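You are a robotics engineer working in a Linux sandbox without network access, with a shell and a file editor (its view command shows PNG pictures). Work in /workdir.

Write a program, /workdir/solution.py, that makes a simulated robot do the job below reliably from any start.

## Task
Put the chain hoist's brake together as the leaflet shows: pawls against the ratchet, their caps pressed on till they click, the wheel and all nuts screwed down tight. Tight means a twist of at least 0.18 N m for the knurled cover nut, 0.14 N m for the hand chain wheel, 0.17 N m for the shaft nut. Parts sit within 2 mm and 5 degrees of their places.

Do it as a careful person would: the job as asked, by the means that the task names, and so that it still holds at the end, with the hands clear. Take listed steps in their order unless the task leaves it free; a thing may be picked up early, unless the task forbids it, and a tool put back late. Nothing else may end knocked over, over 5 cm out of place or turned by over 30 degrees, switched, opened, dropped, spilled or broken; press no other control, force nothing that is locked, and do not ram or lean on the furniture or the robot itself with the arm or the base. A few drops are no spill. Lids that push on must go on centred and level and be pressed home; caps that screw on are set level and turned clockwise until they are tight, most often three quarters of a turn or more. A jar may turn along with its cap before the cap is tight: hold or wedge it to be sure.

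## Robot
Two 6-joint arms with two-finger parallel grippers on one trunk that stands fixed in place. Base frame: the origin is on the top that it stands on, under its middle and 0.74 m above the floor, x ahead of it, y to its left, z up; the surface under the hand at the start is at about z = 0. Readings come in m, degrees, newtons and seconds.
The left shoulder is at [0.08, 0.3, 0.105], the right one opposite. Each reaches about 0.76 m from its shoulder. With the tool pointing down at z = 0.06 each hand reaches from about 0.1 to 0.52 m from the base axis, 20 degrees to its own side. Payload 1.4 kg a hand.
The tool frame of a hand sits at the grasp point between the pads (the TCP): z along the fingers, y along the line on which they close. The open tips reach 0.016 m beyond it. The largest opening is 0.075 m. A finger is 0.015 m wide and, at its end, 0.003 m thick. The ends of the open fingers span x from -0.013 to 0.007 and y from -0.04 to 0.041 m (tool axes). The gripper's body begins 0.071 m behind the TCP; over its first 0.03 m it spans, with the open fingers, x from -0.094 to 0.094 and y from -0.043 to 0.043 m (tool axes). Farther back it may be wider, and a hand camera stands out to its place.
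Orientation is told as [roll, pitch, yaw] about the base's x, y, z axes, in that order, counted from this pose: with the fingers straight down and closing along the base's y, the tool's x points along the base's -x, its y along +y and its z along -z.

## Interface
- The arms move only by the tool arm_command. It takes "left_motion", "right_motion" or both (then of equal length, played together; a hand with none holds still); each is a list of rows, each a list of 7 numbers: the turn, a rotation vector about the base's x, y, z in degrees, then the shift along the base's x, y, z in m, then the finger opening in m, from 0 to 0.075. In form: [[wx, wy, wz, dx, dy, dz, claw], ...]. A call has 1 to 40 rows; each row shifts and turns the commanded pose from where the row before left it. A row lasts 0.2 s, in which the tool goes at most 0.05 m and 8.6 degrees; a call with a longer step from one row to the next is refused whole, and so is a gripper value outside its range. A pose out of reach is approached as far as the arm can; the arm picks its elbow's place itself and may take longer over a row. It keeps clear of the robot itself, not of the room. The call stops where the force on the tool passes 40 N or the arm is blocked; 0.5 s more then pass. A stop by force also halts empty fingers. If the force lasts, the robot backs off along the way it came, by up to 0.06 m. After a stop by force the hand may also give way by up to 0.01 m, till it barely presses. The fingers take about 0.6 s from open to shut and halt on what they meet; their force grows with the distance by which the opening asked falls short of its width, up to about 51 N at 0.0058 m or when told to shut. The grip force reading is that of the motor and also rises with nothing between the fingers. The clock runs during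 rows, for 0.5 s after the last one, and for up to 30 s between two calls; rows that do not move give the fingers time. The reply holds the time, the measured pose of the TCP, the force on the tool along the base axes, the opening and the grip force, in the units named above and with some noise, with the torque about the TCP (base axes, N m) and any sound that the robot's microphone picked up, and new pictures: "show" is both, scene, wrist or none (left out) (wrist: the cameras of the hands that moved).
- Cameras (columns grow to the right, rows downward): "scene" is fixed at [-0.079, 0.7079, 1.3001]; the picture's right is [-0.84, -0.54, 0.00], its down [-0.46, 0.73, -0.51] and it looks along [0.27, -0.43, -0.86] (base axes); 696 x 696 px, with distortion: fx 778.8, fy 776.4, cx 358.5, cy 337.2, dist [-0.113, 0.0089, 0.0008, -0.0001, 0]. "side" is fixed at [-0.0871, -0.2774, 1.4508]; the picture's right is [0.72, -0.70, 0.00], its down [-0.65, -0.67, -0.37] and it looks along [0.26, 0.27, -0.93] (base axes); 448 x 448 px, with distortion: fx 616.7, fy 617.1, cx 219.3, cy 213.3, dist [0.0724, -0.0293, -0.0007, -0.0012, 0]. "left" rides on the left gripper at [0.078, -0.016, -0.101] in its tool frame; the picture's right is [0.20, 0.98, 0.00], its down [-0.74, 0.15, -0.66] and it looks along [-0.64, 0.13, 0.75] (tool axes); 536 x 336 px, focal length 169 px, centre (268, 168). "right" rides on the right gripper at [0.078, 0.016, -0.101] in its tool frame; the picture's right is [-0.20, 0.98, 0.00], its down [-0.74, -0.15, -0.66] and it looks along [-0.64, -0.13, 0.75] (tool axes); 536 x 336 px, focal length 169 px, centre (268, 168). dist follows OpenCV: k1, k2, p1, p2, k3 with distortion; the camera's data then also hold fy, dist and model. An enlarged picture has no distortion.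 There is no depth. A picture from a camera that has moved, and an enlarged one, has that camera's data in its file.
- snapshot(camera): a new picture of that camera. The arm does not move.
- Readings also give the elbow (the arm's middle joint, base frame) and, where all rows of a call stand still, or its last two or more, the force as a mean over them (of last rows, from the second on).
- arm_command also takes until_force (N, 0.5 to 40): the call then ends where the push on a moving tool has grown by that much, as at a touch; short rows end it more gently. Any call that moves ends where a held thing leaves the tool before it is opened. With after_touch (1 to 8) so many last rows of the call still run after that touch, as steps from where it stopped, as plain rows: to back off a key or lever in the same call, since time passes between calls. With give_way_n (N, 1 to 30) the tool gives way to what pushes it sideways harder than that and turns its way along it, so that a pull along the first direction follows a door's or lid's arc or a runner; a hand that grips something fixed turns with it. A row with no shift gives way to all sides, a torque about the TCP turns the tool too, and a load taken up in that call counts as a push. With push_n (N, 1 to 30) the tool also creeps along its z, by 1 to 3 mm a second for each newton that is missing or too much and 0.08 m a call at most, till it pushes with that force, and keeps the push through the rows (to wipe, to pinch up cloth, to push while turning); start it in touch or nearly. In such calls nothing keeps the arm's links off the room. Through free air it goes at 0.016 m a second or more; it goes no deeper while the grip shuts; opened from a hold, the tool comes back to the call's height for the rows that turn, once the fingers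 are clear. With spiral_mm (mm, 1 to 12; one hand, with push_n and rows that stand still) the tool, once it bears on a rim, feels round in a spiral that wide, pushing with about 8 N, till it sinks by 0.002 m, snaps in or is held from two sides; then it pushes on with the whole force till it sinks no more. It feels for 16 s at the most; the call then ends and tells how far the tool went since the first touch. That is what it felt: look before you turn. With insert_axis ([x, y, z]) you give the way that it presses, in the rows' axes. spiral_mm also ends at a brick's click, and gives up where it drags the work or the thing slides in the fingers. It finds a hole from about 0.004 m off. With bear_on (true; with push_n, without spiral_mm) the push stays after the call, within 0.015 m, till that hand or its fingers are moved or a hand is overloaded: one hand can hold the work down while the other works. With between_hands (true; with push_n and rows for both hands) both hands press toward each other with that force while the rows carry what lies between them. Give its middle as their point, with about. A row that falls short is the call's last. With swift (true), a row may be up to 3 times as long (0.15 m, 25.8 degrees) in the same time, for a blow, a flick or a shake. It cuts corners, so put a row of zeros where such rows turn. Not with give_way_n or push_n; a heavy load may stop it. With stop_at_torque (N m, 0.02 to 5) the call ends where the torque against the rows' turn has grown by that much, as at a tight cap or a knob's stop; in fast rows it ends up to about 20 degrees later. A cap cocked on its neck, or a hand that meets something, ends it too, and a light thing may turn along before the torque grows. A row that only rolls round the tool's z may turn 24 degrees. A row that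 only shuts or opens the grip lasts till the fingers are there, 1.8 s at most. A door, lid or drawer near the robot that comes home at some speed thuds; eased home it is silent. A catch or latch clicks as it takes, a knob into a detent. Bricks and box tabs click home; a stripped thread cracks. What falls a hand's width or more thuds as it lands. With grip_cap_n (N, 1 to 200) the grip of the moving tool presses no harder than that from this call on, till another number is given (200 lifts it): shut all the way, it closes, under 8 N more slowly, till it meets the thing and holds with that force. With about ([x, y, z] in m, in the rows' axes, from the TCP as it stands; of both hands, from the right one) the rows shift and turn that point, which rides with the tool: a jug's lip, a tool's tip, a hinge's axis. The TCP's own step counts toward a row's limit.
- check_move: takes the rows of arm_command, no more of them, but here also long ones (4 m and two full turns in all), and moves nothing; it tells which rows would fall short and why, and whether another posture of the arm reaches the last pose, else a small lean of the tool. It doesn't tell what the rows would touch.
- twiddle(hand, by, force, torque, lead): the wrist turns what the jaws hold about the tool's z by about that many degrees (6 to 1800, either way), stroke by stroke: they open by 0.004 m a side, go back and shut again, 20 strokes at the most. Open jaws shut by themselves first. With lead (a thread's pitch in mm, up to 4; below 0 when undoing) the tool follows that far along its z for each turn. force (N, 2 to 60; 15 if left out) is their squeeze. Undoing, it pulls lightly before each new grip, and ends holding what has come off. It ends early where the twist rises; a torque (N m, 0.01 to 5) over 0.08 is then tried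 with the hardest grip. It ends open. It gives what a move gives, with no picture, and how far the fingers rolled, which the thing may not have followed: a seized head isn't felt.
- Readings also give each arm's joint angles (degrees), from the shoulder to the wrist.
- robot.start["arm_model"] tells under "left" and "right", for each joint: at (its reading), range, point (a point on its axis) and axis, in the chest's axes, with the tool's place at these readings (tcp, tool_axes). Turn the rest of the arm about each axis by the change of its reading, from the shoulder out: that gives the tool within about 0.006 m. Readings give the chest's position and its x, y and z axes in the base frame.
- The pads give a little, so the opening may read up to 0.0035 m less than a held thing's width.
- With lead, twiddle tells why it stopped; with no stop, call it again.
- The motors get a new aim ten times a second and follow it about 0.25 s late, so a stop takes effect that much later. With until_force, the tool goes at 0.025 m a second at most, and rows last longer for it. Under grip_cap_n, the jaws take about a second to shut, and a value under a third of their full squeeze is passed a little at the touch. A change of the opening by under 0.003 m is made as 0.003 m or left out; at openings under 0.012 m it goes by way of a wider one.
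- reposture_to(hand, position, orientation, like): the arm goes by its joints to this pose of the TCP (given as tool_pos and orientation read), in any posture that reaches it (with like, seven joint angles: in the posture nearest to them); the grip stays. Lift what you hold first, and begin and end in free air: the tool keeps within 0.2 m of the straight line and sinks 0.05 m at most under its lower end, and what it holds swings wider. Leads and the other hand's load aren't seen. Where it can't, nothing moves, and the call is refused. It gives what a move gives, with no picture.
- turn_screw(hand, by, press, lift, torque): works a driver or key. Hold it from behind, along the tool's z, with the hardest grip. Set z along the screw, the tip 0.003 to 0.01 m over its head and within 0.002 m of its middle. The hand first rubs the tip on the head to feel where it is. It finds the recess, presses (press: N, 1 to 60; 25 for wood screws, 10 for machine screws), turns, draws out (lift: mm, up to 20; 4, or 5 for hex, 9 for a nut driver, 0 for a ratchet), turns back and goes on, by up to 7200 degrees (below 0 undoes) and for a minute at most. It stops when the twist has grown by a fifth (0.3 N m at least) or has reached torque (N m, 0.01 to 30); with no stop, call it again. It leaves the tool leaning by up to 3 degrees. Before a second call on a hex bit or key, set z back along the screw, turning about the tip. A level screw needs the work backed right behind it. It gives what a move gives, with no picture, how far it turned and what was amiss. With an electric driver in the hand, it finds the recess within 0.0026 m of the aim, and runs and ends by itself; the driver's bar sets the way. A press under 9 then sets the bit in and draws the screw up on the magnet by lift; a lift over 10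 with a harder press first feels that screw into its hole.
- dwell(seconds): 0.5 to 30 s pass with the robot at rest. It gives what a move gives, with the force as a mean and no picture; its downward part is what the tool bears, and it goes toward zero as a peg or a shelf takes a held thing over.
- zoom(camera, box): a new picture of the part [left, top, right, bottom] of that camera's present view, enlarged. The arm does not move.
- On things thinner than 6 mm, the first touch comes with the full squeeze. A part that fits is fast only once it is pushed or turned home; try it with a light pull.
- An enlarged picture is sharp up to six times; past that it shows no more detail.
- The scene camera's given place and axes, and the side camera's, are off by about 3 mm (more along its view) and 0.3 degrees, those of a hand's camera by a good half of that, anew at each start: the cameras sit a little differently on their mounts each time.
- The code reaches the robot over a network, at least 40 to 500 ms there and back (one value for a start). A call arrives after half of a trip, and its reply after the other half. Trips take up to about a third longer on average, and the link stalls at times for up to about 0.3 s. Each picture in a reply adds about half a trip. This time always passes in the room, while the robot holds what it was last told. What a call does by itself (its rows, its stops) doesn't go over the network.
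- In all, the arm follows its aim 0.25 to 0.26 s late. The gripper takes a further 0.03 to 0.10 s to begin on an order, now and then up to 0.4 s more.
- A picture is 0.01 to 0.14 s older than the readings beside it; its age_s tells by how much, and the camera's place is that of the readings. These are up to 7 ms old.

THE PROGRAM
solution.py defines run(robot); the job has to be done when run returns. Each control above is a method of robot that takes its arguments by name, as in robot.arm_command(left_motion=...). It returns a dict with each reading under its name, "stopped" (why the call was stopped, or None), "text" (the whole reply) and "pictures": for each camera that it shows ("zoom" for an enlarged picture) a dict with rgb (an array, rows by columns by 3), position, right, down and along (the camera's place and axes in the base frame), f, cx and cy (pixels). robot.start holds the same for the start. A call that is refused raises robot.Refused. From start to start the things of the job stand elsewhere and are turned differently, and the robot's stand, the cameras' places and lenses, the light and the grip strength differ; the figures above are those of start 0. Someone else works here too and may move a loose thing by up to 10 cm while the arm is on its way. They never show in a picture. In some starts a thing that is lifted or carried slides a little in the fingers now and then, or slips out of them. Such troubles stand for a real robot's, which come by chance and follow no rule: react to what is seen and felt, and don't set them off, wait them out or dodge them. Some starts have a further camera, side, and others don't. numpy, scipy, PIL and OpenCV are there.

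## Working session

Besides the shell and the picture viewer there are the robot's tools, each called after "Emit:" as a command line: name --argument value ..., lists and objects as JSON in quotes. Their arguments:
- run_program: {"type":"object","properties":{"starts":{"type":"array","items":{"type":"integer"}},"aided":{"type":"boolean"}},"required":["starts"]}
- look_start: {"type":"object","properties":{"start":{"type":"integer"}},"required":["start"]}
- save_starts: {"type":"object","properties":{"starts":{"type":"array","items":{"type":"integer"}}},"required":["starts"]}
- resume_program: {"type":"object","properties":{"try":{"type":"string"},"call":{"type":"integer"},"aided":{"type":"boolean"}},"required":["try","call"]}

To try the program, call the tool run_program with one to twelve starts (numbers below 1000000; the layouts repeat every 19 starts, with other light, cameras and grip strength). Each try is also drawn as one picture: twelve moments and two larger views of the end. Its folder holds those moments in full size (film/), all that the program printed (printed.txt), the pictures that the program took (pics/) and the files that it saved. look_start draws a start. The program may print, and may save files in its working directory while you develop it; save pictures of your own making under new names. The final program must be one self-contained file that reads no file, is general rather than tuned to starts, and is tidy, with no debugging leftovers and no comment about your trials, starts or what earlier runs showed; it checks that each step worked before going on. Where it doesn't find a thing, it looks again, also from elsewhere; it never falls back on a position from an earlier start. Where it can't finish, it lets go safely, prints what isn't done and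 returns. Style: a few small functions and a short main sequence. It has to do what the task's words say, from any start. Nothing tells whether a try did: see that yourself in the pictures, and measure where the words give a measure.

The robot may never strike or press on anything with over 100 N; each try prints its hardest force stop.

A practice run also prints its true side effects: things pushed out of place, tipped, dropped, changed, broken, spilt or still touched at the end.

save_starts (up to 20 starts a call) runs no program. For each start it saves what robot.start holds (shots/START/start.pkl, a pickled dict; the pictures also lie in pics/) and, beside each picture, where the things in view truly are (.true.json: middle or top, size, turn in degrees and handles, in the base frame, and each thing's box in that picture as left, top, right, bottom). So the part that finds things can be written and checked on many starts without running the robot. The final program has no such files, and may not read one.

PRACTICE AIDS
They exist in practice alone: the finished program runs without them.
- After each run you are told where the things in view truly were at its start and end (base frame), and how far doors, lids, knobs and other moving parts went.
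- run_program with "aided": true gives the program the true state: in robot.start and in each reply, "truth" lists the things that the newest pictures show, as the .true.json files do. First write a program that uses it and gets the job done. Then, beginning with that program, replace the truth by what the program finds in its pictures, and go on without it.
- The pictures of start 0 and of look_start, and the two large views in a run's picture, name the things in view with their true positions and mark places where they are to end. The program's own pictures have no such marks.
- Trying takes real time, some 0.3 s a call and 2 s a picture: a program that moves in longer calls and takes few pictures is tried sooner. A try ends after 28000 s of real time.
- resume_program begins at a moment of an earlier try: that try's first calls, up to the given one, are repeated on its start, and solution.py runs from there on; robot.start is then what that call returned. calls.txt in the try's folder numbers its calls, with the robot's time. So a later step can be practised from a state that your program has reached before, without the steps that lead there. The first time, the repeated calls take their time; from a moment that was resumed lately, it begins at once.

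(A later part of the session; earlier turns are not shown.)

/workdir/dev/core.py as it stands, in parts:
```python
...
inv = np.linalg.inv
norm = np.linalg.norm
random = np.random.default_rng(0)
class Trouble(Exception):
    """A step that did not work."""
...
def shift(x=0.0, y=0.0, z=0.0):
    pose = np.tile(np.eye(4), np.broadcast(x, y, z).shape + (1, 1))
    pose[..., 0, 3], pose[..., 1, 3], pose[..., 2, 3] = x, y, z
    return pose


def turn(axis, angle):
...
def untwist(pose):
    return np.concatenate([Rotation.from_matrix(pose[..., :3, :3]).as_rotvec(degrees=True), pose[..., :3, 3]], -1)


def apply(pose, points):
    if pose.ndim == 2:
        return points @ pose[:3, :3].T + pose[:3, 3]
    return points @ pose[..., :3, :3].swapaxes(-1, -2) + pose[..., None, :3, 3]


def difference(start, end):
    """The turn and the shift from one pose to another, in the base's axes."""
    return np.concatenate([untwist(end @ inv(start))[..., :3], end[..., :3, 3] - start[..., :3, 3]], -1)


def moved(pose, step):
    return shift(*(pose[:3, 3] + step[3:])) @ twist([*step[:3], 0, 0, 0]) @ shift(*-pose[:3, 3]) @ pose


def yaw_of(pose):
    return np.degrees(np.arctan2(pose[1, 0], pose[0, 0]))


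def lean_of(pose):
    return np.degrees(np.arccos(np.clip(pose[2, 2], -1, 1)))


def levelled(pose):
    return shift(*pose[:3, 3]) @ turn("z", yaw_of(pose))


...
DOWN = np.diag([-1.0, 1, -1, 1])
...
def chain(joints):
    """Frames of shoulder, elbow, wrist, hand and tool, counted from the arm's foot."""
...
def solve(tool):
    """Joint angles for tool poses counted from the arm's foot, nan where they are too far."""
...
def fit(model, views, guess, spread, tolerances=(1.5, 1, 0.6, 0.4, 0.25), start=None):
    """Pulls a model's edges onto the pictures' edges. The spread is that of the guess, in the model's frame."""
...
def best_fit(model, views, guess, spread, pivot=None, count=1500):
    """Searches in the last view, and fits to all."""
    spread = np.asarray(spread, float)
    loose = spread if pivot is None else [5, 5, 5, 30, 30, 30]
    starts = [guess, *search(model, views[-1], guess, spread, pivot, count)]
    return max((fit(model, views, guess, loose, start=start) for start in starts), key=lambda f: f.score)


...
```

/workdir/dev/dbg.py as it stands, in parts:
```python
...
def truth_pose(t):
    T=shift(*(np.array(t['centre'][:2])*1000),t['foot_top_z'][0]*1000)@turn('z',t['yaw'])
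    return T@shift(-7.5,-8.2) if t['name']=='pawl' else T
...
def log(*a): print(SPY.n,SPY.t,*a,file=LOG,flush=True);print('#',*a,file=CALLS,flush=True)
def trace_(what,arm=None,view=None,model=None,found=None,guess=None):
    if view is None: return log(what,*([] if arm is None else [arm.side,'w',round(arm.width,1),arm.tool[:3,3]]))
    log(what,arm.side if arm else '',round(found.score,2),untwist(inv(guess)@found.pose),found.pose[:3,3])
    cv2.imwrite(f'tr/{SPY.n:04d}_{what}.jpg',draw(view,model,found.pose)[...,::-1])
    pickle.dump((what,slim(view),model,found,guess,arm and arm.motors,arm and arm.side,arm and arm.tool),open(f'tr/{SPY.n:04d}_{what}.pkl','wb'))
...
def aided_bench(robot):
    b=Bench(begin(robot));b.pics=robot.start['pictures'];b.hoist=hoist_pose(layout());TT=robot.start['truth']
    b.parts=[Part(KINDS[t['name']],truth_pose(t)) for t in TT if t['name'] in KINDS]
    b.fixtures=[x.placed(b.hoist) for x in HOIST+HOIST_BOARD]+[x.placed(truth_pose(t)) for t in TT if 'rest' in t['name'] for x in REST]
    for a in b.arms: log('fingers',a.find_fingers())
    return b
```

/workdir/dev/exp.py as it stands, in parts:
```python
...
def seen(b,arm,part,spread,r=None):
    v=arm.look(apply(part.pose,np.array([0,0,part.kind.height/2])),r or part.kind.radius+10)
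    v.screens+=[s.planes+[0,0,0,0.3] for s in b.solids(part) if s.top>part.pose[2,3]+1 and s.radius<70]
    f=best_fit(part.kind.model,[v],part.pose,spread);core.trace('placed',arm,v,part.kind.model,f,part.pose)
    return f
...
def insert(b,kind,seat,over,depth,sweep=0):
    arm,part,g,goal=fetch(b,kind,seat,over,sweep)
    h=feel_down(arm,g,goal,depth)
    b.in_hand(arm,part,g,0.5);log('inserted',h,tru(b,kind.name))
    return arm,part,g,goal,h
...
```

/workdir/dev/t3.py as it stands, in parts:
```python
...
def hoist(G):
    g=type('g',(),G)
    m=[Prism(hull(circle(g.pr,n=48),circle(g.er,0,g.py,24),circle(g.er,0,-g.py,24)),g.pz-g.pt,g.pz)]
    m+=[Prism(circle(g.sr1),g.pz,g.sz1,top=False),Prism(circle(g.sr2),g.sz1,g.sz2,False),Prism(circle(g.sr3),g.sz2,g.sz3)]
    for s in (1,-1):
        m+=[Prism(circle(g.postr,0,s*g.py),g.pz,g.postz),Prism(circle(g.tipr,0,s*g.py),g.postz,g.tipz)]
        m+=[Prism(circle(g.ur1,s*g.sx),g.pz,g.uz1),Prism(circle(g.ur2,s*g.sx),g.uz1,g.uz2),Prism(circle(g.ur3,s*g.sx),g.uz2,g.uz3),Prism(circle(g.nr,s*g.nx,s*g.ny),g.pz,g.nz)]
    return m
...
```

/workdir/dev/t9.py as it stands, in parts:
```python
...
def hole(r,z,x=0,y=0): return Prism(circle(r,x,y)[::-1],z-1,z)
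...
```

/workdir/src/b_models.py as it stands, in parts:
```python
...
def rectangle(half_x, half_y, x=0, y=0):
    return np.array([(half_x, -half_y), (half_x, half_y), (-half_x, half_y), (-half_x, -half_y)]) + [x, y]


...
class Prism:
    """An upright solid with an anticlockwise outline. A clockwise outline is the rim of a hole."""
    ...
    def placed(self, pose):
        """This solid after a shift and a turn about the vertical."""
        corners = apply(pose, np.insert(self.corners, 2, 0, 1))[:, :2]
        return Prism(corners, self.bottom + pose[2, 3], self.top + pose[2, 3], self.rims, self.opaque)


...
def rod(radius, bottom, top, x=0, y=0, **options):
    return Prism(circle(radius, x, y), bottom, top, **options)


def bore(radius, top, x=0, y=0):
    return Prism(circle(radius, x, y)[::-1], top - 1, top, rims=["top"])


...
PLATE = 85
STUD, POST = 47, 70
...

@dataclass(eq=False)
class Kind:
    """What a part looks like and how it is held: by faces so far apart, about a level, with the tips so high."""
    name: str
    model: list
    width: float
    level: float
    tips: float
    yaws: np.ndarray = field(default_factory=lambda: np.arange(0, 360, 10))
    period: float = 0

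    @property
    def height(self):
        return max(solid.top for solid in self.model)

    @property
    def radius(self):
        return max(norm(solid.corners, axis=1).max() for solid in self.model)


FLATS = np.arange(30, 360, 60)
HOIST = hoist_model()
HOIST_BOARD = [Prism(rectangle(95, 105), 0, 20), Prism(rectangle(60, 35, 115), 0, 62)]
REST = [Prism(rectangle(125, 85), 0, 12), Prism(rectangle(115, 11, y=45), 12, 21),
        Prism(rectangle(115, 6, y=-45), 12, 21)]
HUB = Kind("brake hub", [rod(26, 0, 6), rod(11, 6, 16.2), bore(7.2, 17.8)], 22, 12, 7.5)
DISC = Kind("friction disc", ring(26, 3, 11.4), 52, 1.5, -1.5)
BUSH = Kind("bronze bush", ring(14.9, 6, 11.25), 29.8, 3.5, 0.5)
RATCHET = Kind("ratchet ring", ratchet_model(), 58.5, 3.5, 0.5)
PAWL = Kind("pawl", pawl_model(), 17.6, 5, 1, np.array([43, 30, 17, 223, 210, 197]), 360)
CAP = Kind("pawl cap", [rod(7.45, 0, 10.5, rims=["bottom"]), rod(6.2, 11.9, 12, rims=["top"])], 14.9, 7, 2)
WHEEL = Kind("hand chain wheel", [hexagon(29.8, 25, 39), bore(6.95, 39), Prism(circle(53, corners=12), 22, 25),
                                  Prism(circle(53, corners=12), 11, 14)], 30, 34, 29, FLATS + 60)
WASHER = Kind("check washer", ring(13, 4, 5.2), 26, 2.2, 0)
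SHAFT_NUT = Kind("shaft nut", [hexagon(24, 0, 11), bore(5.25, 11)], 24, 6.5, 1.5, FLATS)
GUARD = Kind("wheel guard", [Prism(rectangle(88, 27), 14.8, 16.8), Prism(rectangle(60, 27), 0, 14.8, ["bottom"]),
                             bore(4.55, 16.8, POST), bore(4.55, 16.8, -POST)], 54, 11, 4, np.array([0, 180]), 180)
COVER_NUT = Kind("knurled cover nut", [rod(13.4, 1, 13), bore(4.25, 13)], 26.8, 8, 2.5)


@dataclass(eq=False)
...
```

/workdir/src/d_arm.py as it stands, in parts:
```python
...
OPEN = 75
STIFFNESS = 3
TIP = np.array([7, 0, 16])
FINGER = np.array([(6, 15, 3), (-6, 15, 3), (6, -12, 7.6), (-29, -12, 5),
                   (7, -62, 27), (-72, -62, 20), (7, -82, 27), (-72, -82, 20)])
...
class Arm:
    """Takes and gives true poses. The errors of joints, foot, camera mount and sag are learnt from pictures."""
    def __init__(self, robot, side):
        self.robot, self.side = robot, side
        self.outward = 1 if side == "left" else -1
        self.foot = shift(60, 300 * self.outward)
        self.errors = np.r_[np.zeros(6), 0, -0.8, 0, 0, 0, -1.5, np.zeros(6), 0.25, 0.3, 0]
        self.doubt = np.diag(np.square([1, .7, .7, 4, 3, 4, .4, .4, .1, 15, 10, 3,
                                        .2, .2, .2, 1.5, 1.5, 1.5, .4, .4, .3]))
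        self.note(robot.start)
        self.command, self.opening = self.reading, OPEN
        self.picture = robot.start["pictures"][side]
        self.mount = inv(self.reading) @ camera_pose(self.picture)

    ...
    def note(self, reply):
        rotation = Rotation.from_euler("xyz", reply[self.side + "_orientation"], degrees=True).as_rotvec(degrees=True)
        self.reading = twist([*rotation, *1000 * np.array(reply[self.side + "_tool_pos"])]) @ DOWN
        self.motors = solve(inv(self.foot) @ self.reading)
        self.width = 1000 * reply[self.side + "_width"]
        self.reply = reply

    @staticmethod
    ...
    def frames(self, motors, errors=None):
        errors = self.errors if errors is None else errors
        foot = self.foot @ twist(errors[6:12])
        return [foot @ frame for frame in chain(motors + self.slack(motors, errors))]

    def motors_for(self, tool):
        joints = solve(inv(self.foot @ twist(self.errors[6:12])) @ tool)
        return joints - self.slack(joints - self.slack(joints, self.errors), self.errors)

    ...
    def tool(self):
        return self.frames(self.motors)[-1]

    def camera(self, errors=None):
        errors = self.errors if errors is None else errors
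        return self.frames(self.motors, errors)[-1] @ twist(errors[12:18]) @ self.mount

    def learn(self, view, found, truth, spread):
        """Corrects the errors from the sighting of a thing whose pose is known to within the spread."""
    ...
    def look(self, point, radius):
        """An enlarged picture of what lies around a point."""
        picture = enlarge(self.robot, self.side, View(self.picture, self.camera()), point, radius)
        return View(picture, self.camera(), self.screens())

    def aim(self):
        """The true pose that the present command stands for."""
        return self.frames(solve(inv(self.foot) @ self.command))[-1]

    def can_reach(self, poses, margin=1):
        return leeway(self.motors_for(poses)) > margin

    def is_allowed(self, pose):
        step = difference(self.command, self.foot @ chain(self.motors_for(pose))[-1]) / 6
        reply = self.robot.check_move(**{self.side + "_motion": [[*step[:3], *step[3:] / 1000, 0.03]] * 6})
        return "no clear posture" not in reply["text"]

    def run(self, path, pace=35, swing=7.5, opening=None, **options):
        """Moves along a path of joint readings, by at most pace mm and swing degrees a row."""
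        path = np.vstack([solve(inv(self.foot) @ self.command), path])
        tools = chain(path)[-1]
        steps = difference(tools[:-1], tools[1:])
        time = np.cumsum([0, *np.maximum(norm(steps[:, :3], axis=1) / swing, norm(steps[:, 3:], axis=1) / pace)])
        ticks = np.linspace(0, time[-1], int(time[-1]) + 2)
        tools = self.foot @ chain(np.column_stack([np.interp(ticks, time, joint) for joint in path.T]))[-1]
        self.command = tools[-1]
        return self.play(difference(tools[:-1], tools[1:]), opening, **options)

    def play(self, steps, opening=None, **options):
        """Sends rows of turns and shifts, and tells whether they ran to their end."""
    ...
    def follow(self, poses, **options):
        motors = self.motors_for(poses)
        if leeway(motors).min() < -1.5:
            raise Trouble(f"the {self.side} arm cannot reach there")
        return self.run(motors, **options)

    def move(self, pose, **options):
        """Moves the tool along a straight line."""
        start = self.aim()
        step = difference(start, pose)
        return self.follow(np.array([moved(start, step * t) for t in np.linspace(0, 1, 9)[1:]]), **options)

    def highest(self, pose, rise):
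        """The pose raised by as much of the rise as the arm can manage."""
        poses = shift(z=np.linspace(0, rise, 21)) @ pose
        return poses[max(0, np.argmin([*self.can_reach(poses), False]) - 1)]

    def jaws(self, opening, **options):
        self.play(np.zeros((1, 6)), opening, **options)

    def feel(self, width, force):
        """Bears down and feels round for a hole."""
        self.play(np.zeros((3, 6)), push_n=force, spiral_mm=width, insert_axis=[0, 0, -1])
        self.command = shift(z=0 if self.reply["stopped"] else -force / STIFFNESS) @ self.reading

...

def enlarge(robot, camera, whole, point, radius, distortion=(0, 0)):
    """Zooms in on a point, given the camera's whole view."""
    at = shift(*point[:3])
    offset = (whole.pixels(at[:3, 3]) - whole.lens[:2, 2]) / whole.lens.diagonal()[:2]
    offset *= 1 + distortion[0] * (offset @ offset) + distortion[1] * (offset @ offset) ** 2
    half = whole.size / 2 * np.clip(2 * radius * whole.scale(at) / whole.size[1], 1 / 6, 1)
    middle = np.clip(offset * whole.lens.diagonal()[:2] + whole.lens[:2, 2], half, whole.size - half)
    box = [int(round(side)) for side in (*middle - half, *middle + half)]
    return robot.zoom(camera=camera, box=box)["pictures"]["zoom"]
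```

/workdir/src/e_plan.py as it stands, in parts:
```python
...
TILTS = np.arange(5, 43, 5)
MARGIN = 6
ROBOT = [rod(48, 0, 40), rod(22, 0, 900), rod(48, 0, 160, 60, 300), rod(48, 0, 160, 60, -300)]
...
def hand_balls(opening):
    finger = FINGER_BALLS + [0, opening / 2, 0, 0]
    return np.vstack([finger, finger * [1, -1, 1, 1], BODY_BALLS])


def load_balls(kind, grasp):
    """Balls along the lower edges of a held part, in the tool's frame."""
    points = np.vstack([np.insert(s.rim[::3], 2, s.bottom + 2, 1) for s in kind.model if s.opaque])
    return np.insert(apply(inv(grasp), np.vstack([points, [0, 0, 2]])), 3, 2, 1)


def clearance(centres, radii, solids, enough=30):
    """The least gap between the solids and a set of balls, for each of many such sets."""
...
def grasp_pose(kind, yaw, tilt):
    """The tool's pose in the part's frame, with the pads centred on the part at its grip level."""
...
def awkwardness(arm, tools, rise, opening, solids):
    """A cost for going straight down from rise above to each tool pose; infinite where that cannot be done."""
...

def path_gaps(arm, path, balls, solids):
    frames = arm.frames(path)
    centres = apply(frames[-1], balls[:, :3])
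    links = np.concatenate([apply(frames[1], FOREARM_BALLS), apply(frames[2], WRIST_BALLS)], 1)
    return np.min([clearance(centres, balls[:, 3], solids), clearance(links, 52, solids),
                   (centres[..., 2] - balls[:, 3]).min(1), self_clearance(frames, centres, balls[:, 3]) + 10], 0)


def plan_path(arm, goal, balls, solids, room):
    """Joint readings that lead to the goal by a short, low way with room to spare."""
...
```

View /tmp/a.png

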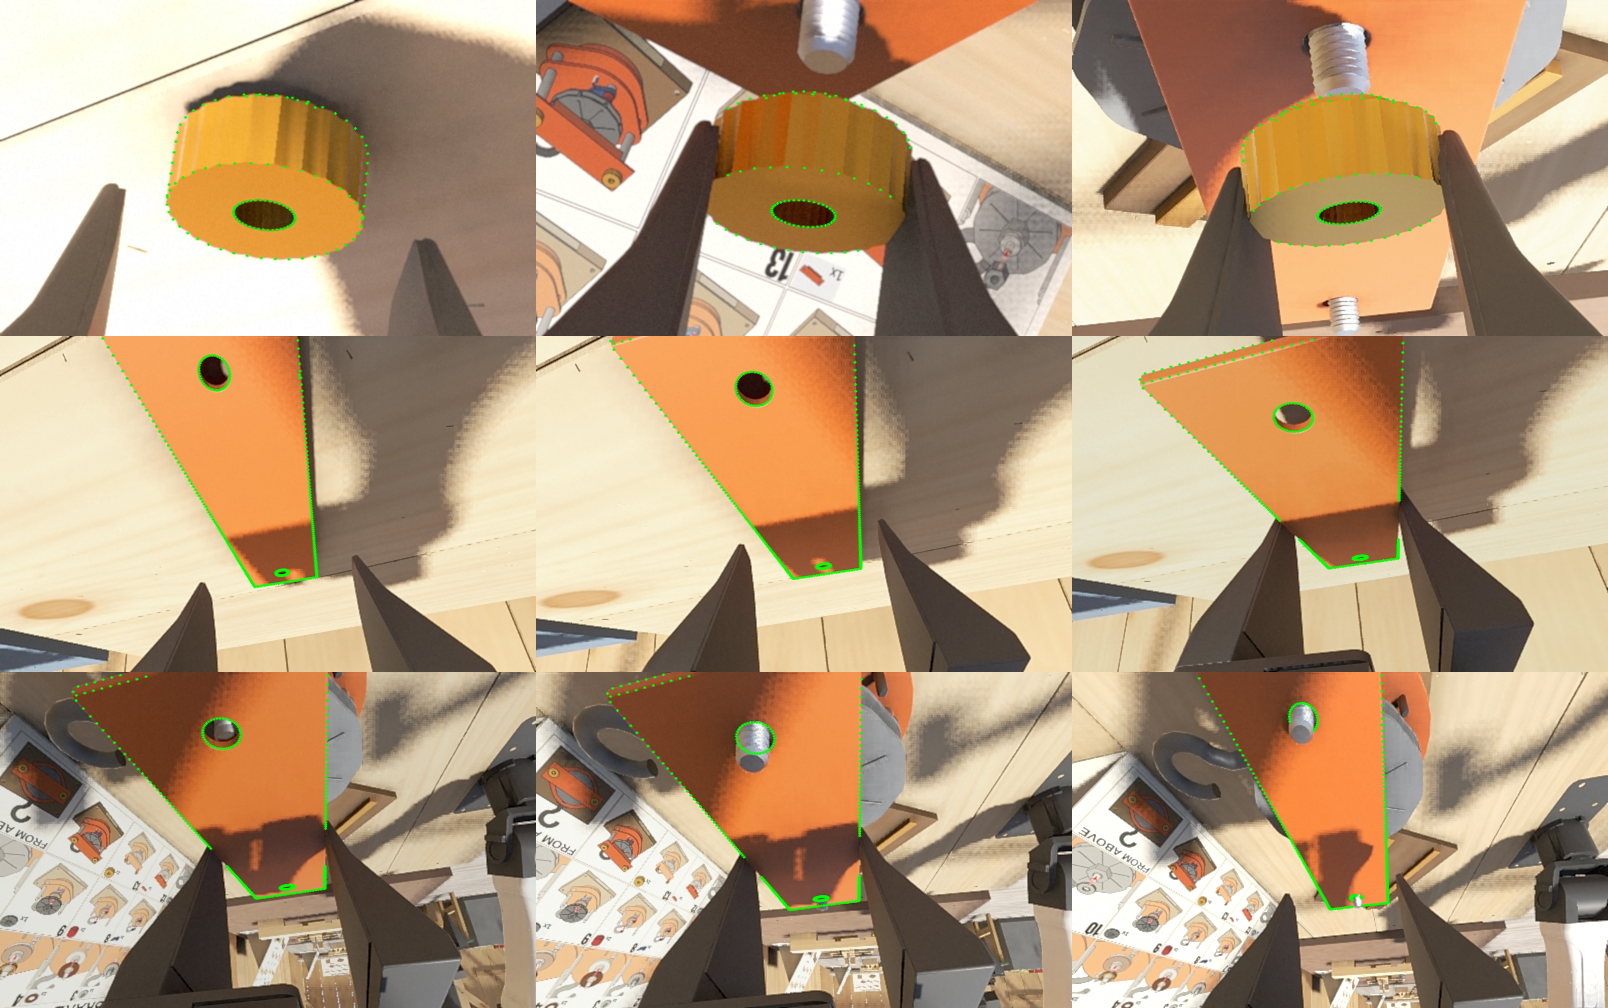

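```bash
cd /workdir; python3 - <<'EOF'
import re
p='src/b_models.py';s=open(p).read()
a=s.index('GUARD = Kind(');b=s.index('@dataclass(eq=False)\nclass Part')
s=s[:a]+'''GUARD = Kind("wheel guard", [Prism(rectangle(87.8, 26.85), 14.3, 17), Prism(rectangle(60, 26.85), 0, 14.3, ["bottom"]),
                             bore(4.8, 17, POST), bore(4.8, 17, -POST)], 54, 11, 4, np.array([0, 180]), 180)
COVER_NUT = Kind("knurled cover nut", [rod(13.3, 3, 13), rod(8.9, 0, 3, rims=["bottom"]), bore(4.2, 13)], 26.6, 8.5, 3)


@dataclass(eq=False)
class Part:
    """A part and where it was last seen."""
    kind: Kind
    pose: np.ndarray
    fitted: bool = False
    bad_grips: list = field(default_factory=list)

    def solids(self):
        return [solid.placed(self.pose) for solid in self.kind.model if solid.opaque]


'''
open(p,'w').write(s)

p='src/d_arm.py';s=open(p).read()
s=s.replace('''TIP = np.array([7, 0, 16])
''','''BACKLASH = np.array([.16, .07, .07, .06, .08, .04])
TIP = np.array([7, 0, 16])
''')
s=s.replace('''        self.note(robot.start)
        self.command, self.opening''','''        self.motors, self.lag, self.heard = None, np.zeros(6), ""
        self.note(robot.start)
        self.command, self.opening''')
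s=s.replace('''        self.motors = solve(inv(self.foot) @ self.reading)
        self.width = 1000 * reply[self.side + "_width"]
        self.reply = reply
''','''        self.take_up(solve(inv(self.foot) @ self.reading))
        self.width = 1000 * reply[self.side + "_width"]
        self.reply = reply
        self.heard += "".join(line for line in reply["text"].splitlines() if "heard" in line)

    def take_up(self, motors):
        """Keeps track of how the links trail their motors within the backlash."""
        if self.motors is not None:
            self.lag = np.clip(self.lag - (motors - self.motors), -BACKLASH, BACKLASH)
        self.motors = motors
''')
s=s.replace("return self.frames(self.motors)[-1]\n","return self.frames(self.motors + self.lag)[-1]\n")
s=s.replace("return self.frames(self.motors, errors)[-1] @","return self.frames(self.motors + self.lag, errors)[-1] @")
s=s.replace('''        self.command = tools[-1]
        return self.play(''','''        self.command = tools[-1]
        if np.ptp(path, axis=0).max() > 10:
            self.take_up(path[int(0.85 * (len(path) - 1))])
        return self.play(''')
a=s.index('    def feel(self');b=s.index('def enlarge(')
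s=s[:a]+'''    def bear_down(self, force, seconds=0.6, **options):
        rows = np.zeros((round(seconds / 0.2), 6))
        self.play(rows, push_n=force, insert_axis=[0, 0, -1], **options)
        self.command = shift(z=0 if self.reply["stopped"] else -force / STIFFNESS) @ self.reading

    def trim(self, gain):
        """Makes later moves take up the error that is left against the present aim."""
        self.command = moved(self.command, gain * difference(self.aim(), self.tool))

    def settle(self, pose, within=0.8):
        """Comes down to a pose in free air, each time by the same way, so that friction and backlash repeat."""
        for _ in range(4):
            motors, above = self.motors_for(np.array([pose, self.highest(pose, 8)]))
            self.run(above + np.sign(above - motors) * [.5, .5, 0, 0, .7, .7], pace=12)
            self.run(motors, pace=4)
            error = norm(difference(pose, self.tool)[3:])
            self.trim(0.9 if error > 1.5 else 0.5)
            if error < within:
                return
        if error > 3:
            raise Trouble(f"the {self.side} arm does not get to where it is sent")


'''+s[b:]
open(p,'w').write(s)

p='src/e_plan.py';s=open(p).read()
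a=s.index('@dataclass\nclass Carry');b=s.index('def path_gaps')
s=s[:a]+'''@dataclass
class Carry:
    """An arm with a part, the tool's pose in the part's frame, and the pose in which the part is let go."""
    cost: float
    arm: Arm
    part: Part
    grasp: np.ndarray
    goal: np.ndarray

    @property
    def pose(self):
        return self.arm.tool @ inv(self.grasp)

    @property
    def height(self):
        return self.pose[2, 3] - self.goal[2, 3]

    @property
    def held(self):
        return -4 < self.arm.width - self.part.kind.width < 2.5 and self.arm.opening == 0

    def tool(self, height, yaw=0):
        """The tool's pose with the part above its goal and turned."""
        return shift(z=height) @ self.goal @ turn("z", yaw) @ self.grasp


def carries(arms, part, goal, rise, solids, sweep=0):
    """The ways to take a part to a goal in one grip, best first.

    The part comes down on the goal from rise above it, and can there be turned clockwise by the sweep.
    """
    kind = part.kind
    grasps = grasp_pose(kind, kind.yaws[None, :], TILTS[:, None])
    goals = goal @ turn("z", np.arange(0, 360, kind.period or 10))
    ends = shift(z=max(0, 0.5 - kind.tips)) @ goals[:, None, None] @ (grasps if kind.period else grasps[:, :1])
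    found = []
    for arm in arms:
        placing = awkwardness(arm, ends, rise, kind.width + (3 if sweep else 1) * MARGIN, solids)
        placing = np.max([np.roll(placing, k, 0) for k in range(sweep // 10 + 1)], 0)
        costs = awkwardness(arm, part.pose @ grasps, 30, min(OPEN, kind.width + 2 * MARGIN), solids)
        costs += placing.min(0) + np.square((TILTS[:, None] - 22) / 15)
        for tilt, yaw in np.argwhere(np.isfinite(costs)):
            like = yaw if kind.period else 0
            end = goals[placing[:, tilt, like].argmin()] @ turn("z", kind.yaws[like] - kind.yaws[yaw])
            found.append(Carry(costs[tilt, yaw], arm, part, grasps[tilt, yaw], end))
    return sorted(found, key=lambda carry: carry.cost)


def free_spots(kind, solids):
    """Poses on the table with room round a part."""
    spots = shift(*random.uniform((200, -420), (480, 420), (600, 2)).T) @ turn("z", random.uniform(0, 360, 600))
    rim = np.vstack([np.insert(solid.rim[::4], 2, 0, 1) for solid in kind.model])
    return spots[clearance(apply(spots, rim), 0, solids, 40) > 35][:80]


def relays(arms, part, goal, rise, solids, sweep):
    """Carries to free places on the table from which the goal is easy to reach, best first."""
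    found = []
    for spot in free_spots(part.kind, solids):
        for onward in carries(arms, Part(part.kind, spot), goal, rise, solids, sweep)[:1]:
            for carry in carries(arms, part, spot, 30, solids):
                carry.cost += onward.cost + norm(spot[:3, 3] - part.pose[:3, 3]) / 300
                found.append(carry)
    return sorted(found, key=lambda carry: carry.cost)


'''+s[b:]
open(p,'w').write(s)
EOF
cat > src/f_bench.py <<'EOF'
# ---------------------------------------------------------------- the bench and what the robot knows of it

class Bench:
    def __init__(self, robot):
        self.robot = robot
        self.arms = [Arm(robot, side) for side in ("left", "right")]
        self.hoist, self.fixtures, self.parts = np.eye(4), [], []
        self.busy, self.carry = None, None

    def solids(self, without=None):
        return ROBOT + self.fixtures + [s for part in self.parts if part is not without for s in part.solids()]

    def make_way(self, arm):
        if self.busy not in (None, arm):
            self.park(self.busy)

    def first_allowed(self, options):
        """The first of the carries whose grip has not failed before and is clear of the robot itself, or None."""
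        for carry in options:
            tool = carry.part.pose @ carry.grasp
            if not any(arm is carry.arm and norm(difference(bad, tool)) < 9 for arm, bad in carry.part.bad_grips):
                self.make_way(carry.arm)
                if carry.arm.is_allowed(shift(*-10 * tool[:2, 3] / norm(tool[:2, 3])) @ tool):
                    return carry
                carry.part.bad_grips.append((carry.arm, tool))
        return None

    def travel(self, arm, tool, opening=None):
        """Takes the tool to a pose round all that is known, after parking the other arm."""
        self.make_way(arm)
        self.busy = arm
        balls = hand_balls(arm.width if opening is None else max(arm.width, opening))
        held = self.carry.part if self.carry and self.carry.arm is arm and self.carry.held else None
        if held:
            balls = np.vstack([balls, load_balls(held.kind, self.carry.grasp)])
        path = plan_path(arm, arm.motors_for(tool), balls, self.solids(held), 18 if held else 28)
        trace(f"path {len(path)} top {chain(path)[-1][:, 2, 3].max():.0f} pitch {path[:, 1:4].sum(1).max():.0f}")
        if not arm.run(path, opening=opening):
            raise Trouble(f"the {arm.side} arm was stopped on its way: {arm.reply['stopped']}")
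        arm.command = arm.reading

    def park(self, arm):
        self.busy = None
        self.travel(arm, shift(90, 630 * arm.outward, 140) @ turn("z", 85 * arm.outward) @ DOWN, OPEN)
        self.busy = None

    def gauge(self, arm, doubt=0.0, screens=()):
        """Corrects the arm's errors from a picture of the hoist and the parts on it."""
        middle = self.hoist @ shift(z=PLATE + 35)
        view = arm.look(middle[:3, 3], 85 + 60 * doubt)
        view.screens += screens
        things = [(self.hoist, HOIST)] + [(part.pose, part.kind.model) for part in self.parts if part.fitted]
        model = [solid.placed(inv(middle) @ pose) for pose, solids in things for solid in solids]
        if doubt:
            found = best_fit(model, [view], middle, doubt * np.array([3, 3, 3, 10, 10, 10]), pivot=arm.tool)
        else:
            found = fit(model, [view], middle, [1, 1, 1, 3, 3, 3])
        trace("gauge", arm, view, model, found, middle)
        if found.score > 0.3:
            arm.learn(view, found, middle, [.1, .1, .1, .15, .15, .15])
        return found.score > 0.3

    def calibrate(self, arm):
        """Looks at the hoist from three sides."""
        x, y, _ = self.hoist[:3, 3] - arm.foot[:3, 3]
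        doubt = 1
        for side, tilt, height, back in ((0, 30, 230, 90), (40, 22, 210, 70), (-40, 22, 210, 70)):
            tools = (self.hoist @ turn("z", np.degrees(np.arctan2(y, x)) - yaw_of(self.hoist) + side)
                     @ shift(-back - np.arange(0, 200, 10), 0, height) @ turn("y", -tilt) @ DOWN)
            for tool in tools[arm.can_reach(tools)][:1]:
                self.travel(arm, tool, OPEN)
                if self.gauge(arm, doubt):
                    doubt = 0.25
        if doubt == 1:
            raise Trouble(f"the {arm.side} hand's camera does not recognise the hoist")

    def examine(self, arm, part, spread):
        """Fits a part's model to a close picture of where it is thought to be."""
        kind = part.kind
        view = arm.look(apply(part.pose, np.array([0, 0, kind.height / 2])), 0.8 * kind.radius + 8 + 2.2 * spread[3])
        view.screens += [s.planes + [0, 0, 0, 0.3] for s in self.solids(part) if s.top > part.pose[2, 3] + 1]
        found = best_fit(kind.model, [view], part.pose, spread)
        trace("sight", arm, view, kind.model, found, part.pose)
        return view, found

    def sight(self, arm, part, doubt):
        """Finds a lying part near where it is thought to be, and learns how high the hand is."""
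        view, found = self.examine(arm, part, [.5, .5, 1 + doubt, doubt, doubt, min(doubt, 2)])
        if found.score < 0.4:
            raise Trouble(f"the {part.kind.name} is not where it was")
        resting = shift(z=part.pose[2, 3] - found.pose[2, 3]) @ levelled(found.pose)
        arm.learn(view, found, resting, [.5, .5, 1e3, 1e3, 1e3, .3])
        sighted, eye = arm.camera() @ inv(view.pose) @ found.pose, arm.camera()[:3, 3]
        onto_support = (part.pose[2, 3] - sighted[2, 3]) / (sighted[2, 3] - eye[2]) * (sighted[:3, 3] - eye)
        part.pose = shift(*onto_support) @ levelled(sighted)


def check_grasp(carry):
    """Makes sure that the part is in the hand, and measures how it lies there."""
    arm, kind = carry.arm, carry.part.kind
    if not carry.held:
        raise Trouble(f"the {kind.name} is not in the hand")
    view = arm.look(apply(carry.pose, np.array([0, 0, kind.height / 2])), 0.8 * kind.radius + 9)
    found = best_fit(kind.model, [view], carry.pose, [3, 3, 5, 2, 2, 2])
    trace("held", arm, view, kind.model, found, carry.pose)
    if found.score < 0.35:
        raise Trouble(f"the {kind.name} lies askew in the hand")
    if len(kind.yaws) > 6:
        found.pose = found.pose @ turn("z", yaw_of(inv(found.pose) @ carry.pose))
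    carry.grasp = inv(found.pose) @ arm.tool


def trace(*details):
    pass


EOF
cat > src/g_skills.py <<'EOF'
# ---------------------------------------------------------------- handling

SWEEP = 120


def take(bench, carry):
    """Picks a part up."""
    arm, part, kind = carry.arm, carry.part, carry.part.kind
    bench.carry, planned = carry, part.pose
    bench.travel(arm, arm.highest(planned @ carry.grasp, 50), kind.width + 30)
    bench.sight(arm, part, 6)
    if len(kind.yaws) > 6:
        part.pose = part.pose @ turn("z", yaw_of(inv(part.pose) @ planned))
    part.bad_grips.append((arm, part.pose @ carry.grasp))
    above = shift(z=kind.height - kind.tips + 4)
    arm.move(arm.highest(above @ part.pose @ carry.grasp, 8), opening=kind.width + 2 * MARGIN)
    arm.settle(above @ part.pose @ carry.grasp, 2)
    bench.sight(arm, part, 1.5)
    arm.settle(above @ part.pose @ carry.grasp, 1.2)
    arm.move(part.pose @ carry.grasp, pace=4)
    arm.jaws(0)
    carry.grasp = inv(part.pose) @ arm.tool
    carry.grasp = carry.grasp @ shift(y=inv(carry.grasp)[1, 3])
    trace("grip", arm)
    arm.move(arm.highest(arm.aim(), 30), pace=12)
    check_grasp(carry)
    part.bad_grips.clear()


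def let_go(carry):
    arm = carry.arm
    arm.move(arm.tool)
    carry.part.pose = levelled(carry.pose)
    arm.jaws(carry.part.kind.width + MARGIN)
    arm.move(arm.highest(arm.tool, 40), pace=15)


def creep(carry, floor, free=np.inf):
    """Goes down with a light push till the part bears or is at the floor. Above free, it is kept centred."""
    arm, height = carry.arm, carry.height
    while carry.held:
        wanted = max(height - (10 if height > free + 10 else 3.5), floor - 2)
        if height > free:
            arm.trim(0.4)
            arm.move(carry.tool(wanted), pace=4)
        else:
            arm.move(shift(z=wanted - (inv(carry.goal) @ arm.aim() @ inv(carry.grasp))[2, 3]) @ arm.aim(), pace=1.8)
        trace(f"creep {(inv(carry.goal) @ carry.pose)[:3, 3]} {arm.reply[arm.side + '_contact_force']}")
        if carry.height > height - 1 or wanted <= floor - 2:
            return carry.height
        height = carry.height
    raise Trouble(f"the {carry.part.kind.name} came out of the hand")


def put_down(bench, carry):
    """Sets a held part on the table."""
    bench.travel(carry.arm, carry.arm.highest(carry.tool(0), 25))
    check_grasp(carry)
    creep(carry, -4, 6)
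    let_go(carry)
    carry.part.pose[2, 3] = 0


def fetch(bench, step):
    """Brings a part for a step to above its seat, by way of the table where one grip will not do."""
    goal, rise, sweep = step.goal(bench), step.clear + 11, SWEEP if step.pitch else 0
    parts = [part for part in bench.parts if part.kind is step.kind and not part.fitted]
    for _ in range(3):
        ways = [c for part in parts for c in carries(bench.arms, part, goal, rise, bench.solids(part), sweep)]
        carry = bench.first_allowed(sorted((c for c in ways if c.cost < 9), key=lambda c: c.cost))
        if carry:
            trace(f"FETCH {step.kind.name} {carry.arm.side} {carry.cost:.1f} tilt {180 - lean_of(carry.grasp):.0f}")
            take(bench, carry)
            bench.travel(carry.arm, carry.arm.highest(carry.tool(step.clear), 11))
            return carry
        ways = [c for part in parts for c in relays(bench.arms, part, goal, rise, bench.solids(part), sweep)]
        carry = bench.first_allowed(sorted(ways, key=lambda c: c.cost))
        if carry is None:
            break
        trace(f"RELAY {step.kind.name} {carry.arm.side} {carry.cost:.1f} {carry.goal[:2, 3]}")
        take(bench, carry)
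        put_down(bench, carry)
    raise Trouble(f"there is no way to grip the {step.kind.name}")


def align(bench, carry, height):
    """Centres the held part over its seat by pictures."""
    arm = carry.arm
    check_grasp(carry)
    for _ in range(4):
        arm.settle(carry.tool(height), 1)
        before = carry.pose
        bench.gauge(arm, screens=[s.placed(levelled(before)).planes - [0, 0, 0, 1] for s in carry.part.kind.model
                                  if s.opaque])
        if norm(difference(before, carry.pose)[3:]) < 0.6:
            break
    trace(f"aligned {untwist(inv(carry.goal) @ carry.pose)}", arm)


def lower(bench, carry, step):
    """Lowers a part over its pin as far as it slides. Where it bears on a rim, the hand feels round for the hole."""
    arm = carry.arm
    for width in (2, 3.5, 2.5, 4):
        align(bench, carry, step.clear + 3)
        for _ in range(4):
            if creep(carry, step.rest, step.free) < step.rest + 2:
                return
            arm.bear_down(8, spiral_mm=width)
            if carry.height < step.rest + 2:
                return
            if not arm.reply["stopped"]:
                break
        withdraw(carry, step)
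    raise Trouble(f"the {step.kind.name} does not go over its pin")


def withdraw(carry, step):
    arm = carry.arm
    arm.move(arm.highest(arm.aim(), step.clear + 10 - carry.height), pace=8)
    arm.command = arm.reading


# ---------------------------------------------------------------- the ways of fitting a part

def slide_on(bench, carry, step):
    lower(bench, carry, step)
    let_go(carry)


def engage_pawl(bench, carry, step):
    """Puts a pawl on clear of the teeth and swings it against them."""
    lower(bench, carry, step)
    arm = carry.arm
    for _ in range(2):
        arm.move(moved(arm.aim() @ inv(carry.grasp), np.r_[0, 0, 7.5 - yaw_of(inv(carry.goal) @ carry.pose), 0, 0, 0])
                 @ carry.grasp, swing=2)
    let_go(carry)


def press_cap(bench, carry, step):
    """Sets a cap on its stud and presses it with the shut fingers till it clicks."""
    arm = carry.arm
    arm.heard = ""
    lower(bench, carry, step)
    let_go(carry)
    tip = carry.tool(0)
    tip = shift(*carry.goal[:3, 3] - apply(tip, TIP) + [0, 0, CAP.height + step.rest]) @ tip
    for force in (26, 32, 36):
        if "snap" in arm.heard or "click" in arm.heard:
            return
        arm.jaws(0)
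        arm.settle(shift(z=4) @ tip)
        arm.move(shift(z=-1) @ tip, pace=2)
        arm.bear_down(force, 2)
        trace(f"pressed {force} {apply(inv(carry.goal) @ arm.tool, TIP)} {arm.heard}")
        arm.move(arm.highest(arm.tool, 40), pace=15)
        arm.command = arm.reading
    if "snap" not in arm.heard and "click" not in arm.heard:
        raise Trouble("the pawl cap does not click")


def stroke(carry, height, pitch, start, torque, swing):
    """Turns the part clockwise along its thread, and tells whether it ran free."""
    yaws = np.linspace(start, -SWEEP, 13)[1:]
    free = carry.arm.follow(carry.tool(height + pitch * (yaws - start) / 360, yaws), stop_at_torque=torque, swing=swing)
    trace(f"stroke {free} {untwist(inv(carry.goal) @ carry.pose)} {carry.arm.reply[carry.arm.side + '_torque']}", carry.arm)
    return free


def start_thread(bench, carry, step):
    """Turns a nut onto its thread, and tries with a light pull whether it has caught."""
    arm = carry.arm
    for _ in range(6):
        lower(bench, carry, step)
        stroke(carry, min(carry.height, step.rest) - 1.5, step.pitch, 0, 0.3, 5)
        before = carry.height
        arm.move(shift(z=6) @ arm.aim(), pace=2)
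        trace(f"pulled {carry.height - before:.1f} {arm.reply[arm.side + '_contact_force']}", arm)
        if carry.height < before + 3 and carry.held:
            arm.move(shift(z=-4) @ arm.aim())
            return
        withdraw(carry, step)
        arm.follow(carry.tool(step.clear + 8, np.linspace(yaw_of(inv(carry.goal) @ carry.pose), 0, 9)))
    raise Trouble(f"the {step.kind.name} does not catch on its thread")


def regrip(carry, height, yaw):
    arm = carry.arm
    arm.jaws(carry.part.kind.width + 14)
    arm.follow(carry.tool(height, np.linspace(yaw_of(inv(carry.goal) @ carry.pose), yaw, 13)[1:]))
    if norm(difference(arm.aim(), arm.tool)[3:]) > 1.5:
        arm.trim(0.8)
        arm.move(carry.tool(height, yaw))
    arm.jaws(0)
    if not carry.held:
        raise Trouble(f"the {carry.part.kind.name} is not on its thread")


def screw_on(bench, carry, step):
    """Screws a part down, stroke by stroke, till it has twice withstood more than the twist that is asked for."""
    start_thread(bench, carry, step)
    height, start, free = step.rest - step.pitch * SWEEP / 360, 0, True
    for _ in range(30):
        regrip(carry, height, start)
        stopped, free = not free, stroke(carry, height, step.pitch, start, *((0.25, 6) if free else (0.35, 1.5)))
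        yaw = yaw_of(inv(carry.goal) @ carry.pose)
        if stopped and not free and yaw > start - 15:
            let_go(carry)
            return
        height = max(0, height + step.pitch * (yaw - start) / 360)
        start = 0 if free else yaw % 60 - 60
    raise Trouble(f"the {step.kind.name} does not get tight")


EOF
cat > src/i_main.py <<'EOF'
# ---------------------------------------------------------------- the job

@dataclass
class Step:
    """A part's seat on the plate, and heights above that seat: of its pin's tip, of where it comes to rest before
    it is pressed or screwed, and down to which it hangs free round the pin."""
    kind: Kind
    skill: callable
    seat: np.ndarray
    clear: float
    rest: float = 0
    free: float = np.inf
    pitch: float = 0

    def goal(self, bench):
        return bench.hoist @ shift(z=PLATE) @ self.seat


STEPS = [Step(HUB, slide_on, shift(), 72),
         Step(DISC, slide_on, shift(z=6), 66, free=15),
         Step(BUSH, slide_on, shift(z=9), 63, free=12),
         Step(RATCHET, slide_on, shift(z=9), 63, free=10),
         Step(DISC, slide_on, shift(z=15), 57, free=6),
         *(Step(PAWL, engage_pawl, turn("z", side) @ shift(STUD, 0, 8) @ turn("z", 85), 15.5) for side in (0, 180)),
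         *(Step(CAP, press_cap, shift(side * STUD, 0, 16), 7.5, rest=2) for side in (1, -1)),
         Step(WHEEL, screw_on, shift(z=19), 53, rest=12, pitch=4),
         Step(WASHER, slide_on, shift(z=59), 13),
         Step(SHAFT_NUT, screw_on, shift(z=63), 9, rest=8.5, pitch=1.4),
         Step(GUARD, slide_on, shift(z=62) @ turn("z", 90), 11),
         *(Step(COVER_NUT, screw_on, shift(0, side * POST, 79), 8, rest=8, pitch=1.3) for side in (1, -1))]


def check_seat(bench, carry):
    """Looks whether a part that has been let go sits in its place."""
    arm, part = carry.arm, carry.part
    part.pose = carry.goal @ turn("z", yaw_of(inv(carry.goal) @ part.pose))
    bench.gauge(arm, screens=[solid.planes - [0, 0, 0, 1] for solid in part.solids()])
    _, found = bench.examine(arm, part, [1, 1, 3, .5, .5, 1.5])
    part.pose = part.pose @ turn("z", yaw_of(inv(part.pose) @ found.pose))
    part.fitted = True


def do(bench, step):
    carry = fetch(bench, step)
    step.skill(bench, carry, step)
    check_seat(bench, carry)
    bench.carry = None


EOF
cat dev/build.py; python3 dev/build.py; python3 - <<'EOF'
import re
p='/workdir/dev/dbg.py';s=open(p).read()
s+='''
def tiles(b,cam='scene',n=3):
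    p=b.pics[cam];H,W=p['rgb'].shape[:2];out=[]
    for i in range(n):
        for j in range(n):
            x0,y0=j*W*0.7/(n-1),i*H*0.7/(n-1)
            out.append(b.robot.zoom(camera=cam,box=[int(x0),int(y0),int(x0+0.3*W),int(y0+0.3*H)])['pictures']['zoom'])
    return out
def by_truth(b,part):
    for a in b.arms[:1]: b.robot.snapshot(camera='scene')
    others=[p for p in b.parts if p.kind is part.kind and p is not part]
    c=[t for t in SPY.truth if t['name']==part.kind.name and all(norm(truth_pose(t)[:2,3]-p.pose[:2,3])>10 or abs(truth_pose(t)[2,3]-p.pose[2,3])>5 for p in others)]
    log('by_truth',c)
    if c: part.pose=truth_pose(c[0])
def tru(b,name):
    return [(t['centre'],t['yaw'],t['tilt'],t['foot_top_z']) for t in SPY.truth or [] if t['name']==name and norm(np.array(t['centre'][:2])*1e3-b.hoist[:2,3])<100]
'''
s=s.replace("*([] if arm is None else [arm.side,'w',round(arm.width,1),arm.tool[:3,3]]))","*([] if arm is None else [arm.side,'w',round(arm.width,1),arm.reply['stopped'] and arm.reply['stopped'][:70]]))")
open(p,'w').write(s)
EOF
cat > solution.py <<'EOF'
import sys; sys.path.insert(0,'/workdir/dev')
from dbg import *
import dbg,traceback
def run(robot):
    b=aided_bench(robot)
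    for a in b.arms: b.park(a)
    pickle.dump((b.robot.snapshot(camera='scene')['pictures']['scene'],tiles(b,n=4),robot.start['truth']),open('tiles.pkl','wb'))
    for a in b.arms[::-1]: b.calibrate(a)
    for i,step in enumerate(STEPS):
        for k in range(3):
            try:
                do(b,step);log('DONE',i,step.kind.name,tru(b,step.kind.name));break
            except Trouble as e:
                log('TROUBLE',e);c=b.carry
                if c is None or c.held: print('gave up',i,e);return
                c.arm.jaws(c.part.kind.width+10);c.arm.move(c.arm.highest(c.arm.tool,30));b.park(c.arm);by_truth(b,c.part)
        else: return
    b.park(b.busy);print('finished')
EOF
```

```text
import glob
open('/workdir/dev/core.py','w').write(''.join(open(f).read() for f in sorted(glob.glob('/workdir/src/[a-z]_*.py'))).rstrip()+'\n')
```

Emit:
run_program --starts '[1,4]' --aided true

```text
start 1: the program crashed; ended at 483 s after 450 calls; force stops 0; side effects: none; picture: runs/028_start1/film.png
truly, at the start (base frame, m): brake hub middle [0.187, 0.467, 0.03], turned -81.0 degrees; friction disc middle [0.276, 0.485, 0.023], turned -81.0 degrees; friction disc middle [0.29, 0.4, 0.023], turned -81.0 degrees; bronze bush middle [0.201, 0.389, 0.024], turned -81.0 degrees; ratchet ring middle [0.305, 0.313, 0.024], turned -81.0 degrees; check washer middle [0.213, 0.315, 0.023], turned -81.0 degrees; pawl middle [0.215, 0.072, 0.004], turned -118.0 degrees; pawl middle [0.21, -0.046, 0.004], turned -68.0 degrees; wheel guard middle [0.57, -0.104, 0.009], turned -80.0 degrees; pawl cap middle [0.165, -0.077, 0.006], turned 2.0 degrees; knurled cover nut middle [0.276, -0.206, 0.007], turned 167.0 degrees; pawl cap middle [0.195,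 -0.188, 0.006], turned 109.0 degrees; knurled cover nut middle [0.366, -0.233, 0.007], turned -144.0 degrees; hand chain wheel middle [0.347, -0.082, 0.02], turned -99.0 degrees; shaft nut middle [0.23, 0.197, 0.006], turned -146.0 degrees; brake parts rest middle [0.246, 0.391, 0.011], turned -81.0 degrees
truly, at the end (base frame, m): brake hub middle [0.36, 0.15, 0.094], turned -120.0 degrees; friction disc middle [0.36, 0.15, 0.093], turned -158.0 degrees; friction disc middle [0.361, 0.15, 0.102], turned -168.0 degrees; ratchet ring middle [0.361, 0.15, 0.097], turned -60.0 degrees; check washer middle [0.213, 0.315, 0.023], turned -81.0 degrees; pawl middle [0.398, 0.157, 0.097], turned 93.0 degrees; pawl middle [0.321, 0.143, 0.097], turned -90.0 degrees; wheel guard middle [0.57, -0.104, 0.009], turned -80.0 degrees; pawl cap middle [0.407, 0.15, 0.109], turned 41.0 degrees; knurled cover nut middle [0.276, -0.206, 0.007], turned 167.0 degrees; pawl cap middle [0.195, -0.188, 0.006], turned 109.0 degrees; knurled cover nut middle [0.422, -0.196, 0.007], turned -150.0 degrees; hand chain wheel middle [0.347, -0.082, 0.02], turned -99.0 degrees; shaft nut middle [0.23, 0.197, 0.006], turned -146.0 degrees; chalk flask middle [0.1, -0.88, 0.051], turned -90.0 degrees; brake parts rest middle [0.246, 0.391, 0.011], turned -81.0 degrees
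Traceback (most recent call last):
  File "solution.py", line 12, in run
    do(b,step);log('DONE',i,step.kind.name,tru(b,step.kind.name));break
    ~~^^^^^^^^
  File "/workdir/dev/core.py", line 1252, in do
    step.skill(bench, carry, step)
    ~~~~~~~~~~^^^^^^^^^^^^^^^^^^^^
  File "/workdir/dev/core.py", line 1147, in press_cap
    arm.bear_down(force, 2)
    ~~~~~~~~~~~~~^^^^^^^^^^
  File "/workdir/dev/core.py", line 654, in bear_down
    self.play(rows, push_n=force, insert_axis=[0, 0, -1], **options)
    ~~~~~~~~~^^^^^^^^^^^^^^^^^^^^^^^^^^^^^^^^^^^^^^^^^^^^^^^^^^^^^^^
  File "/workdir/dev/core.py", line 626, in play
    self.note(self.robot.arm_command(**{self.side + "_motion": rows[first:first + 40]}, **options))
              ~~~~~~~~~~~~~~~~~~~~~~^^^^^^^^^^^^^^^^^^^^^^^^^^^^^^^^^^^^^^^^^^^^^^^^^^^^^^^^^^^^^^
  File "/workdir/dev/dbg.py", line 43, in f
    r=getattr(s.r,name)(**k);s.n+=1;s.t=r.get('time_s',s.t)
Refused: 32 is not a number from 1 to 30

start 4: the program ran to its end; ended at 1878 s after 1204 calls; force stops 0; side effects: none; picture: runs/028_start4/film.png
truly, at the start (base frame, m): brake hub middle [0.168, 0.175, 0.03], turned -65.0 degrees; friction disc middle [0.248, 0.217, 0.023], turned -65.0 degrees; friction disc middle [0.285, 0.139, 0.023], turned -65.0 degrees; bronze bush middle [0.202, 0.103, 0.024], turned -65.0 degrees; ratchet ring middle [0.323, 0.059, 0.024], turned -65.0 degrees; check washer middle [0.235, 0.035, 0.023], turned -65.0 degrees; pawl middle [0.252, -0.279, 0.004], turned -109.0 degrees; pawl middle [0.227, -0.337, 0.004], turned -84.0 degrees; wheel guard middle [0.421, -0.551, 0.009], turned 92.0 degrees; pawl cap middle [0.25, -0.399, 0.006], turned -159.0 degrees; knurled cover nut middle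 [0.344, -0.429, 0.007], turned 25.0 degrees; pawl cap middle [0.224, -0.501, 0.006], turned -177.0 degrees; knurled cover nut middle [0.208, -0.446, 0.007], turned -33.0 degrees; hand chain wheel middle [0.437, -0.338, 0.02], turned -91.0 degrees; shaft nut middle [0.153, -0.224, 0.006], turned -151.0 degrees; brake parts rest middle [0.245, 0.118, 0.011], turned -65.0 degrees
truly, at the end (base frame, m): brake hub middle [0.36, -0.15, 0.094], turned -110.0 degrees; friction disc middle [0.361, -0.149, 0.102], turned -121.0 degrees; friction disc middle [0.361, -0.149, 0.093], turned -113.0 degrees; bronze bush middle [0.36, -0.149, 0.097], turned -110.0 degrees; ratchet ring middle [0.36, -0.149, 0.097], turned -114.0 degrees; check washer middle [0.36, -0.149, 0.146], turned -129.0 degrees; pawl middle [0.322, -0.156, 0.097], turned -83.0 degrees; pawl middle [0.398, -0.143, 0.097], turned 92.0 degrees; wheel guard middle [0.359, -0.151, 0.156], turned -90.0 degrees; pawl cap middle [0.313, -0.15, 0.107], turned -59.0 degrees; knurled cover nut middle [0.36, -0.08, 0.171], turned 141.0 degrees; knurled cover nut middle [0.36, -0.22, 0.171], turned 116.0 degrees; hand chain wheel middle [0.36, -0.15, 0.123], turned -1.0 degrees; shaft nut middle [0.36, -0.15, 0.153], turned -158.0 degrees
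finished
```

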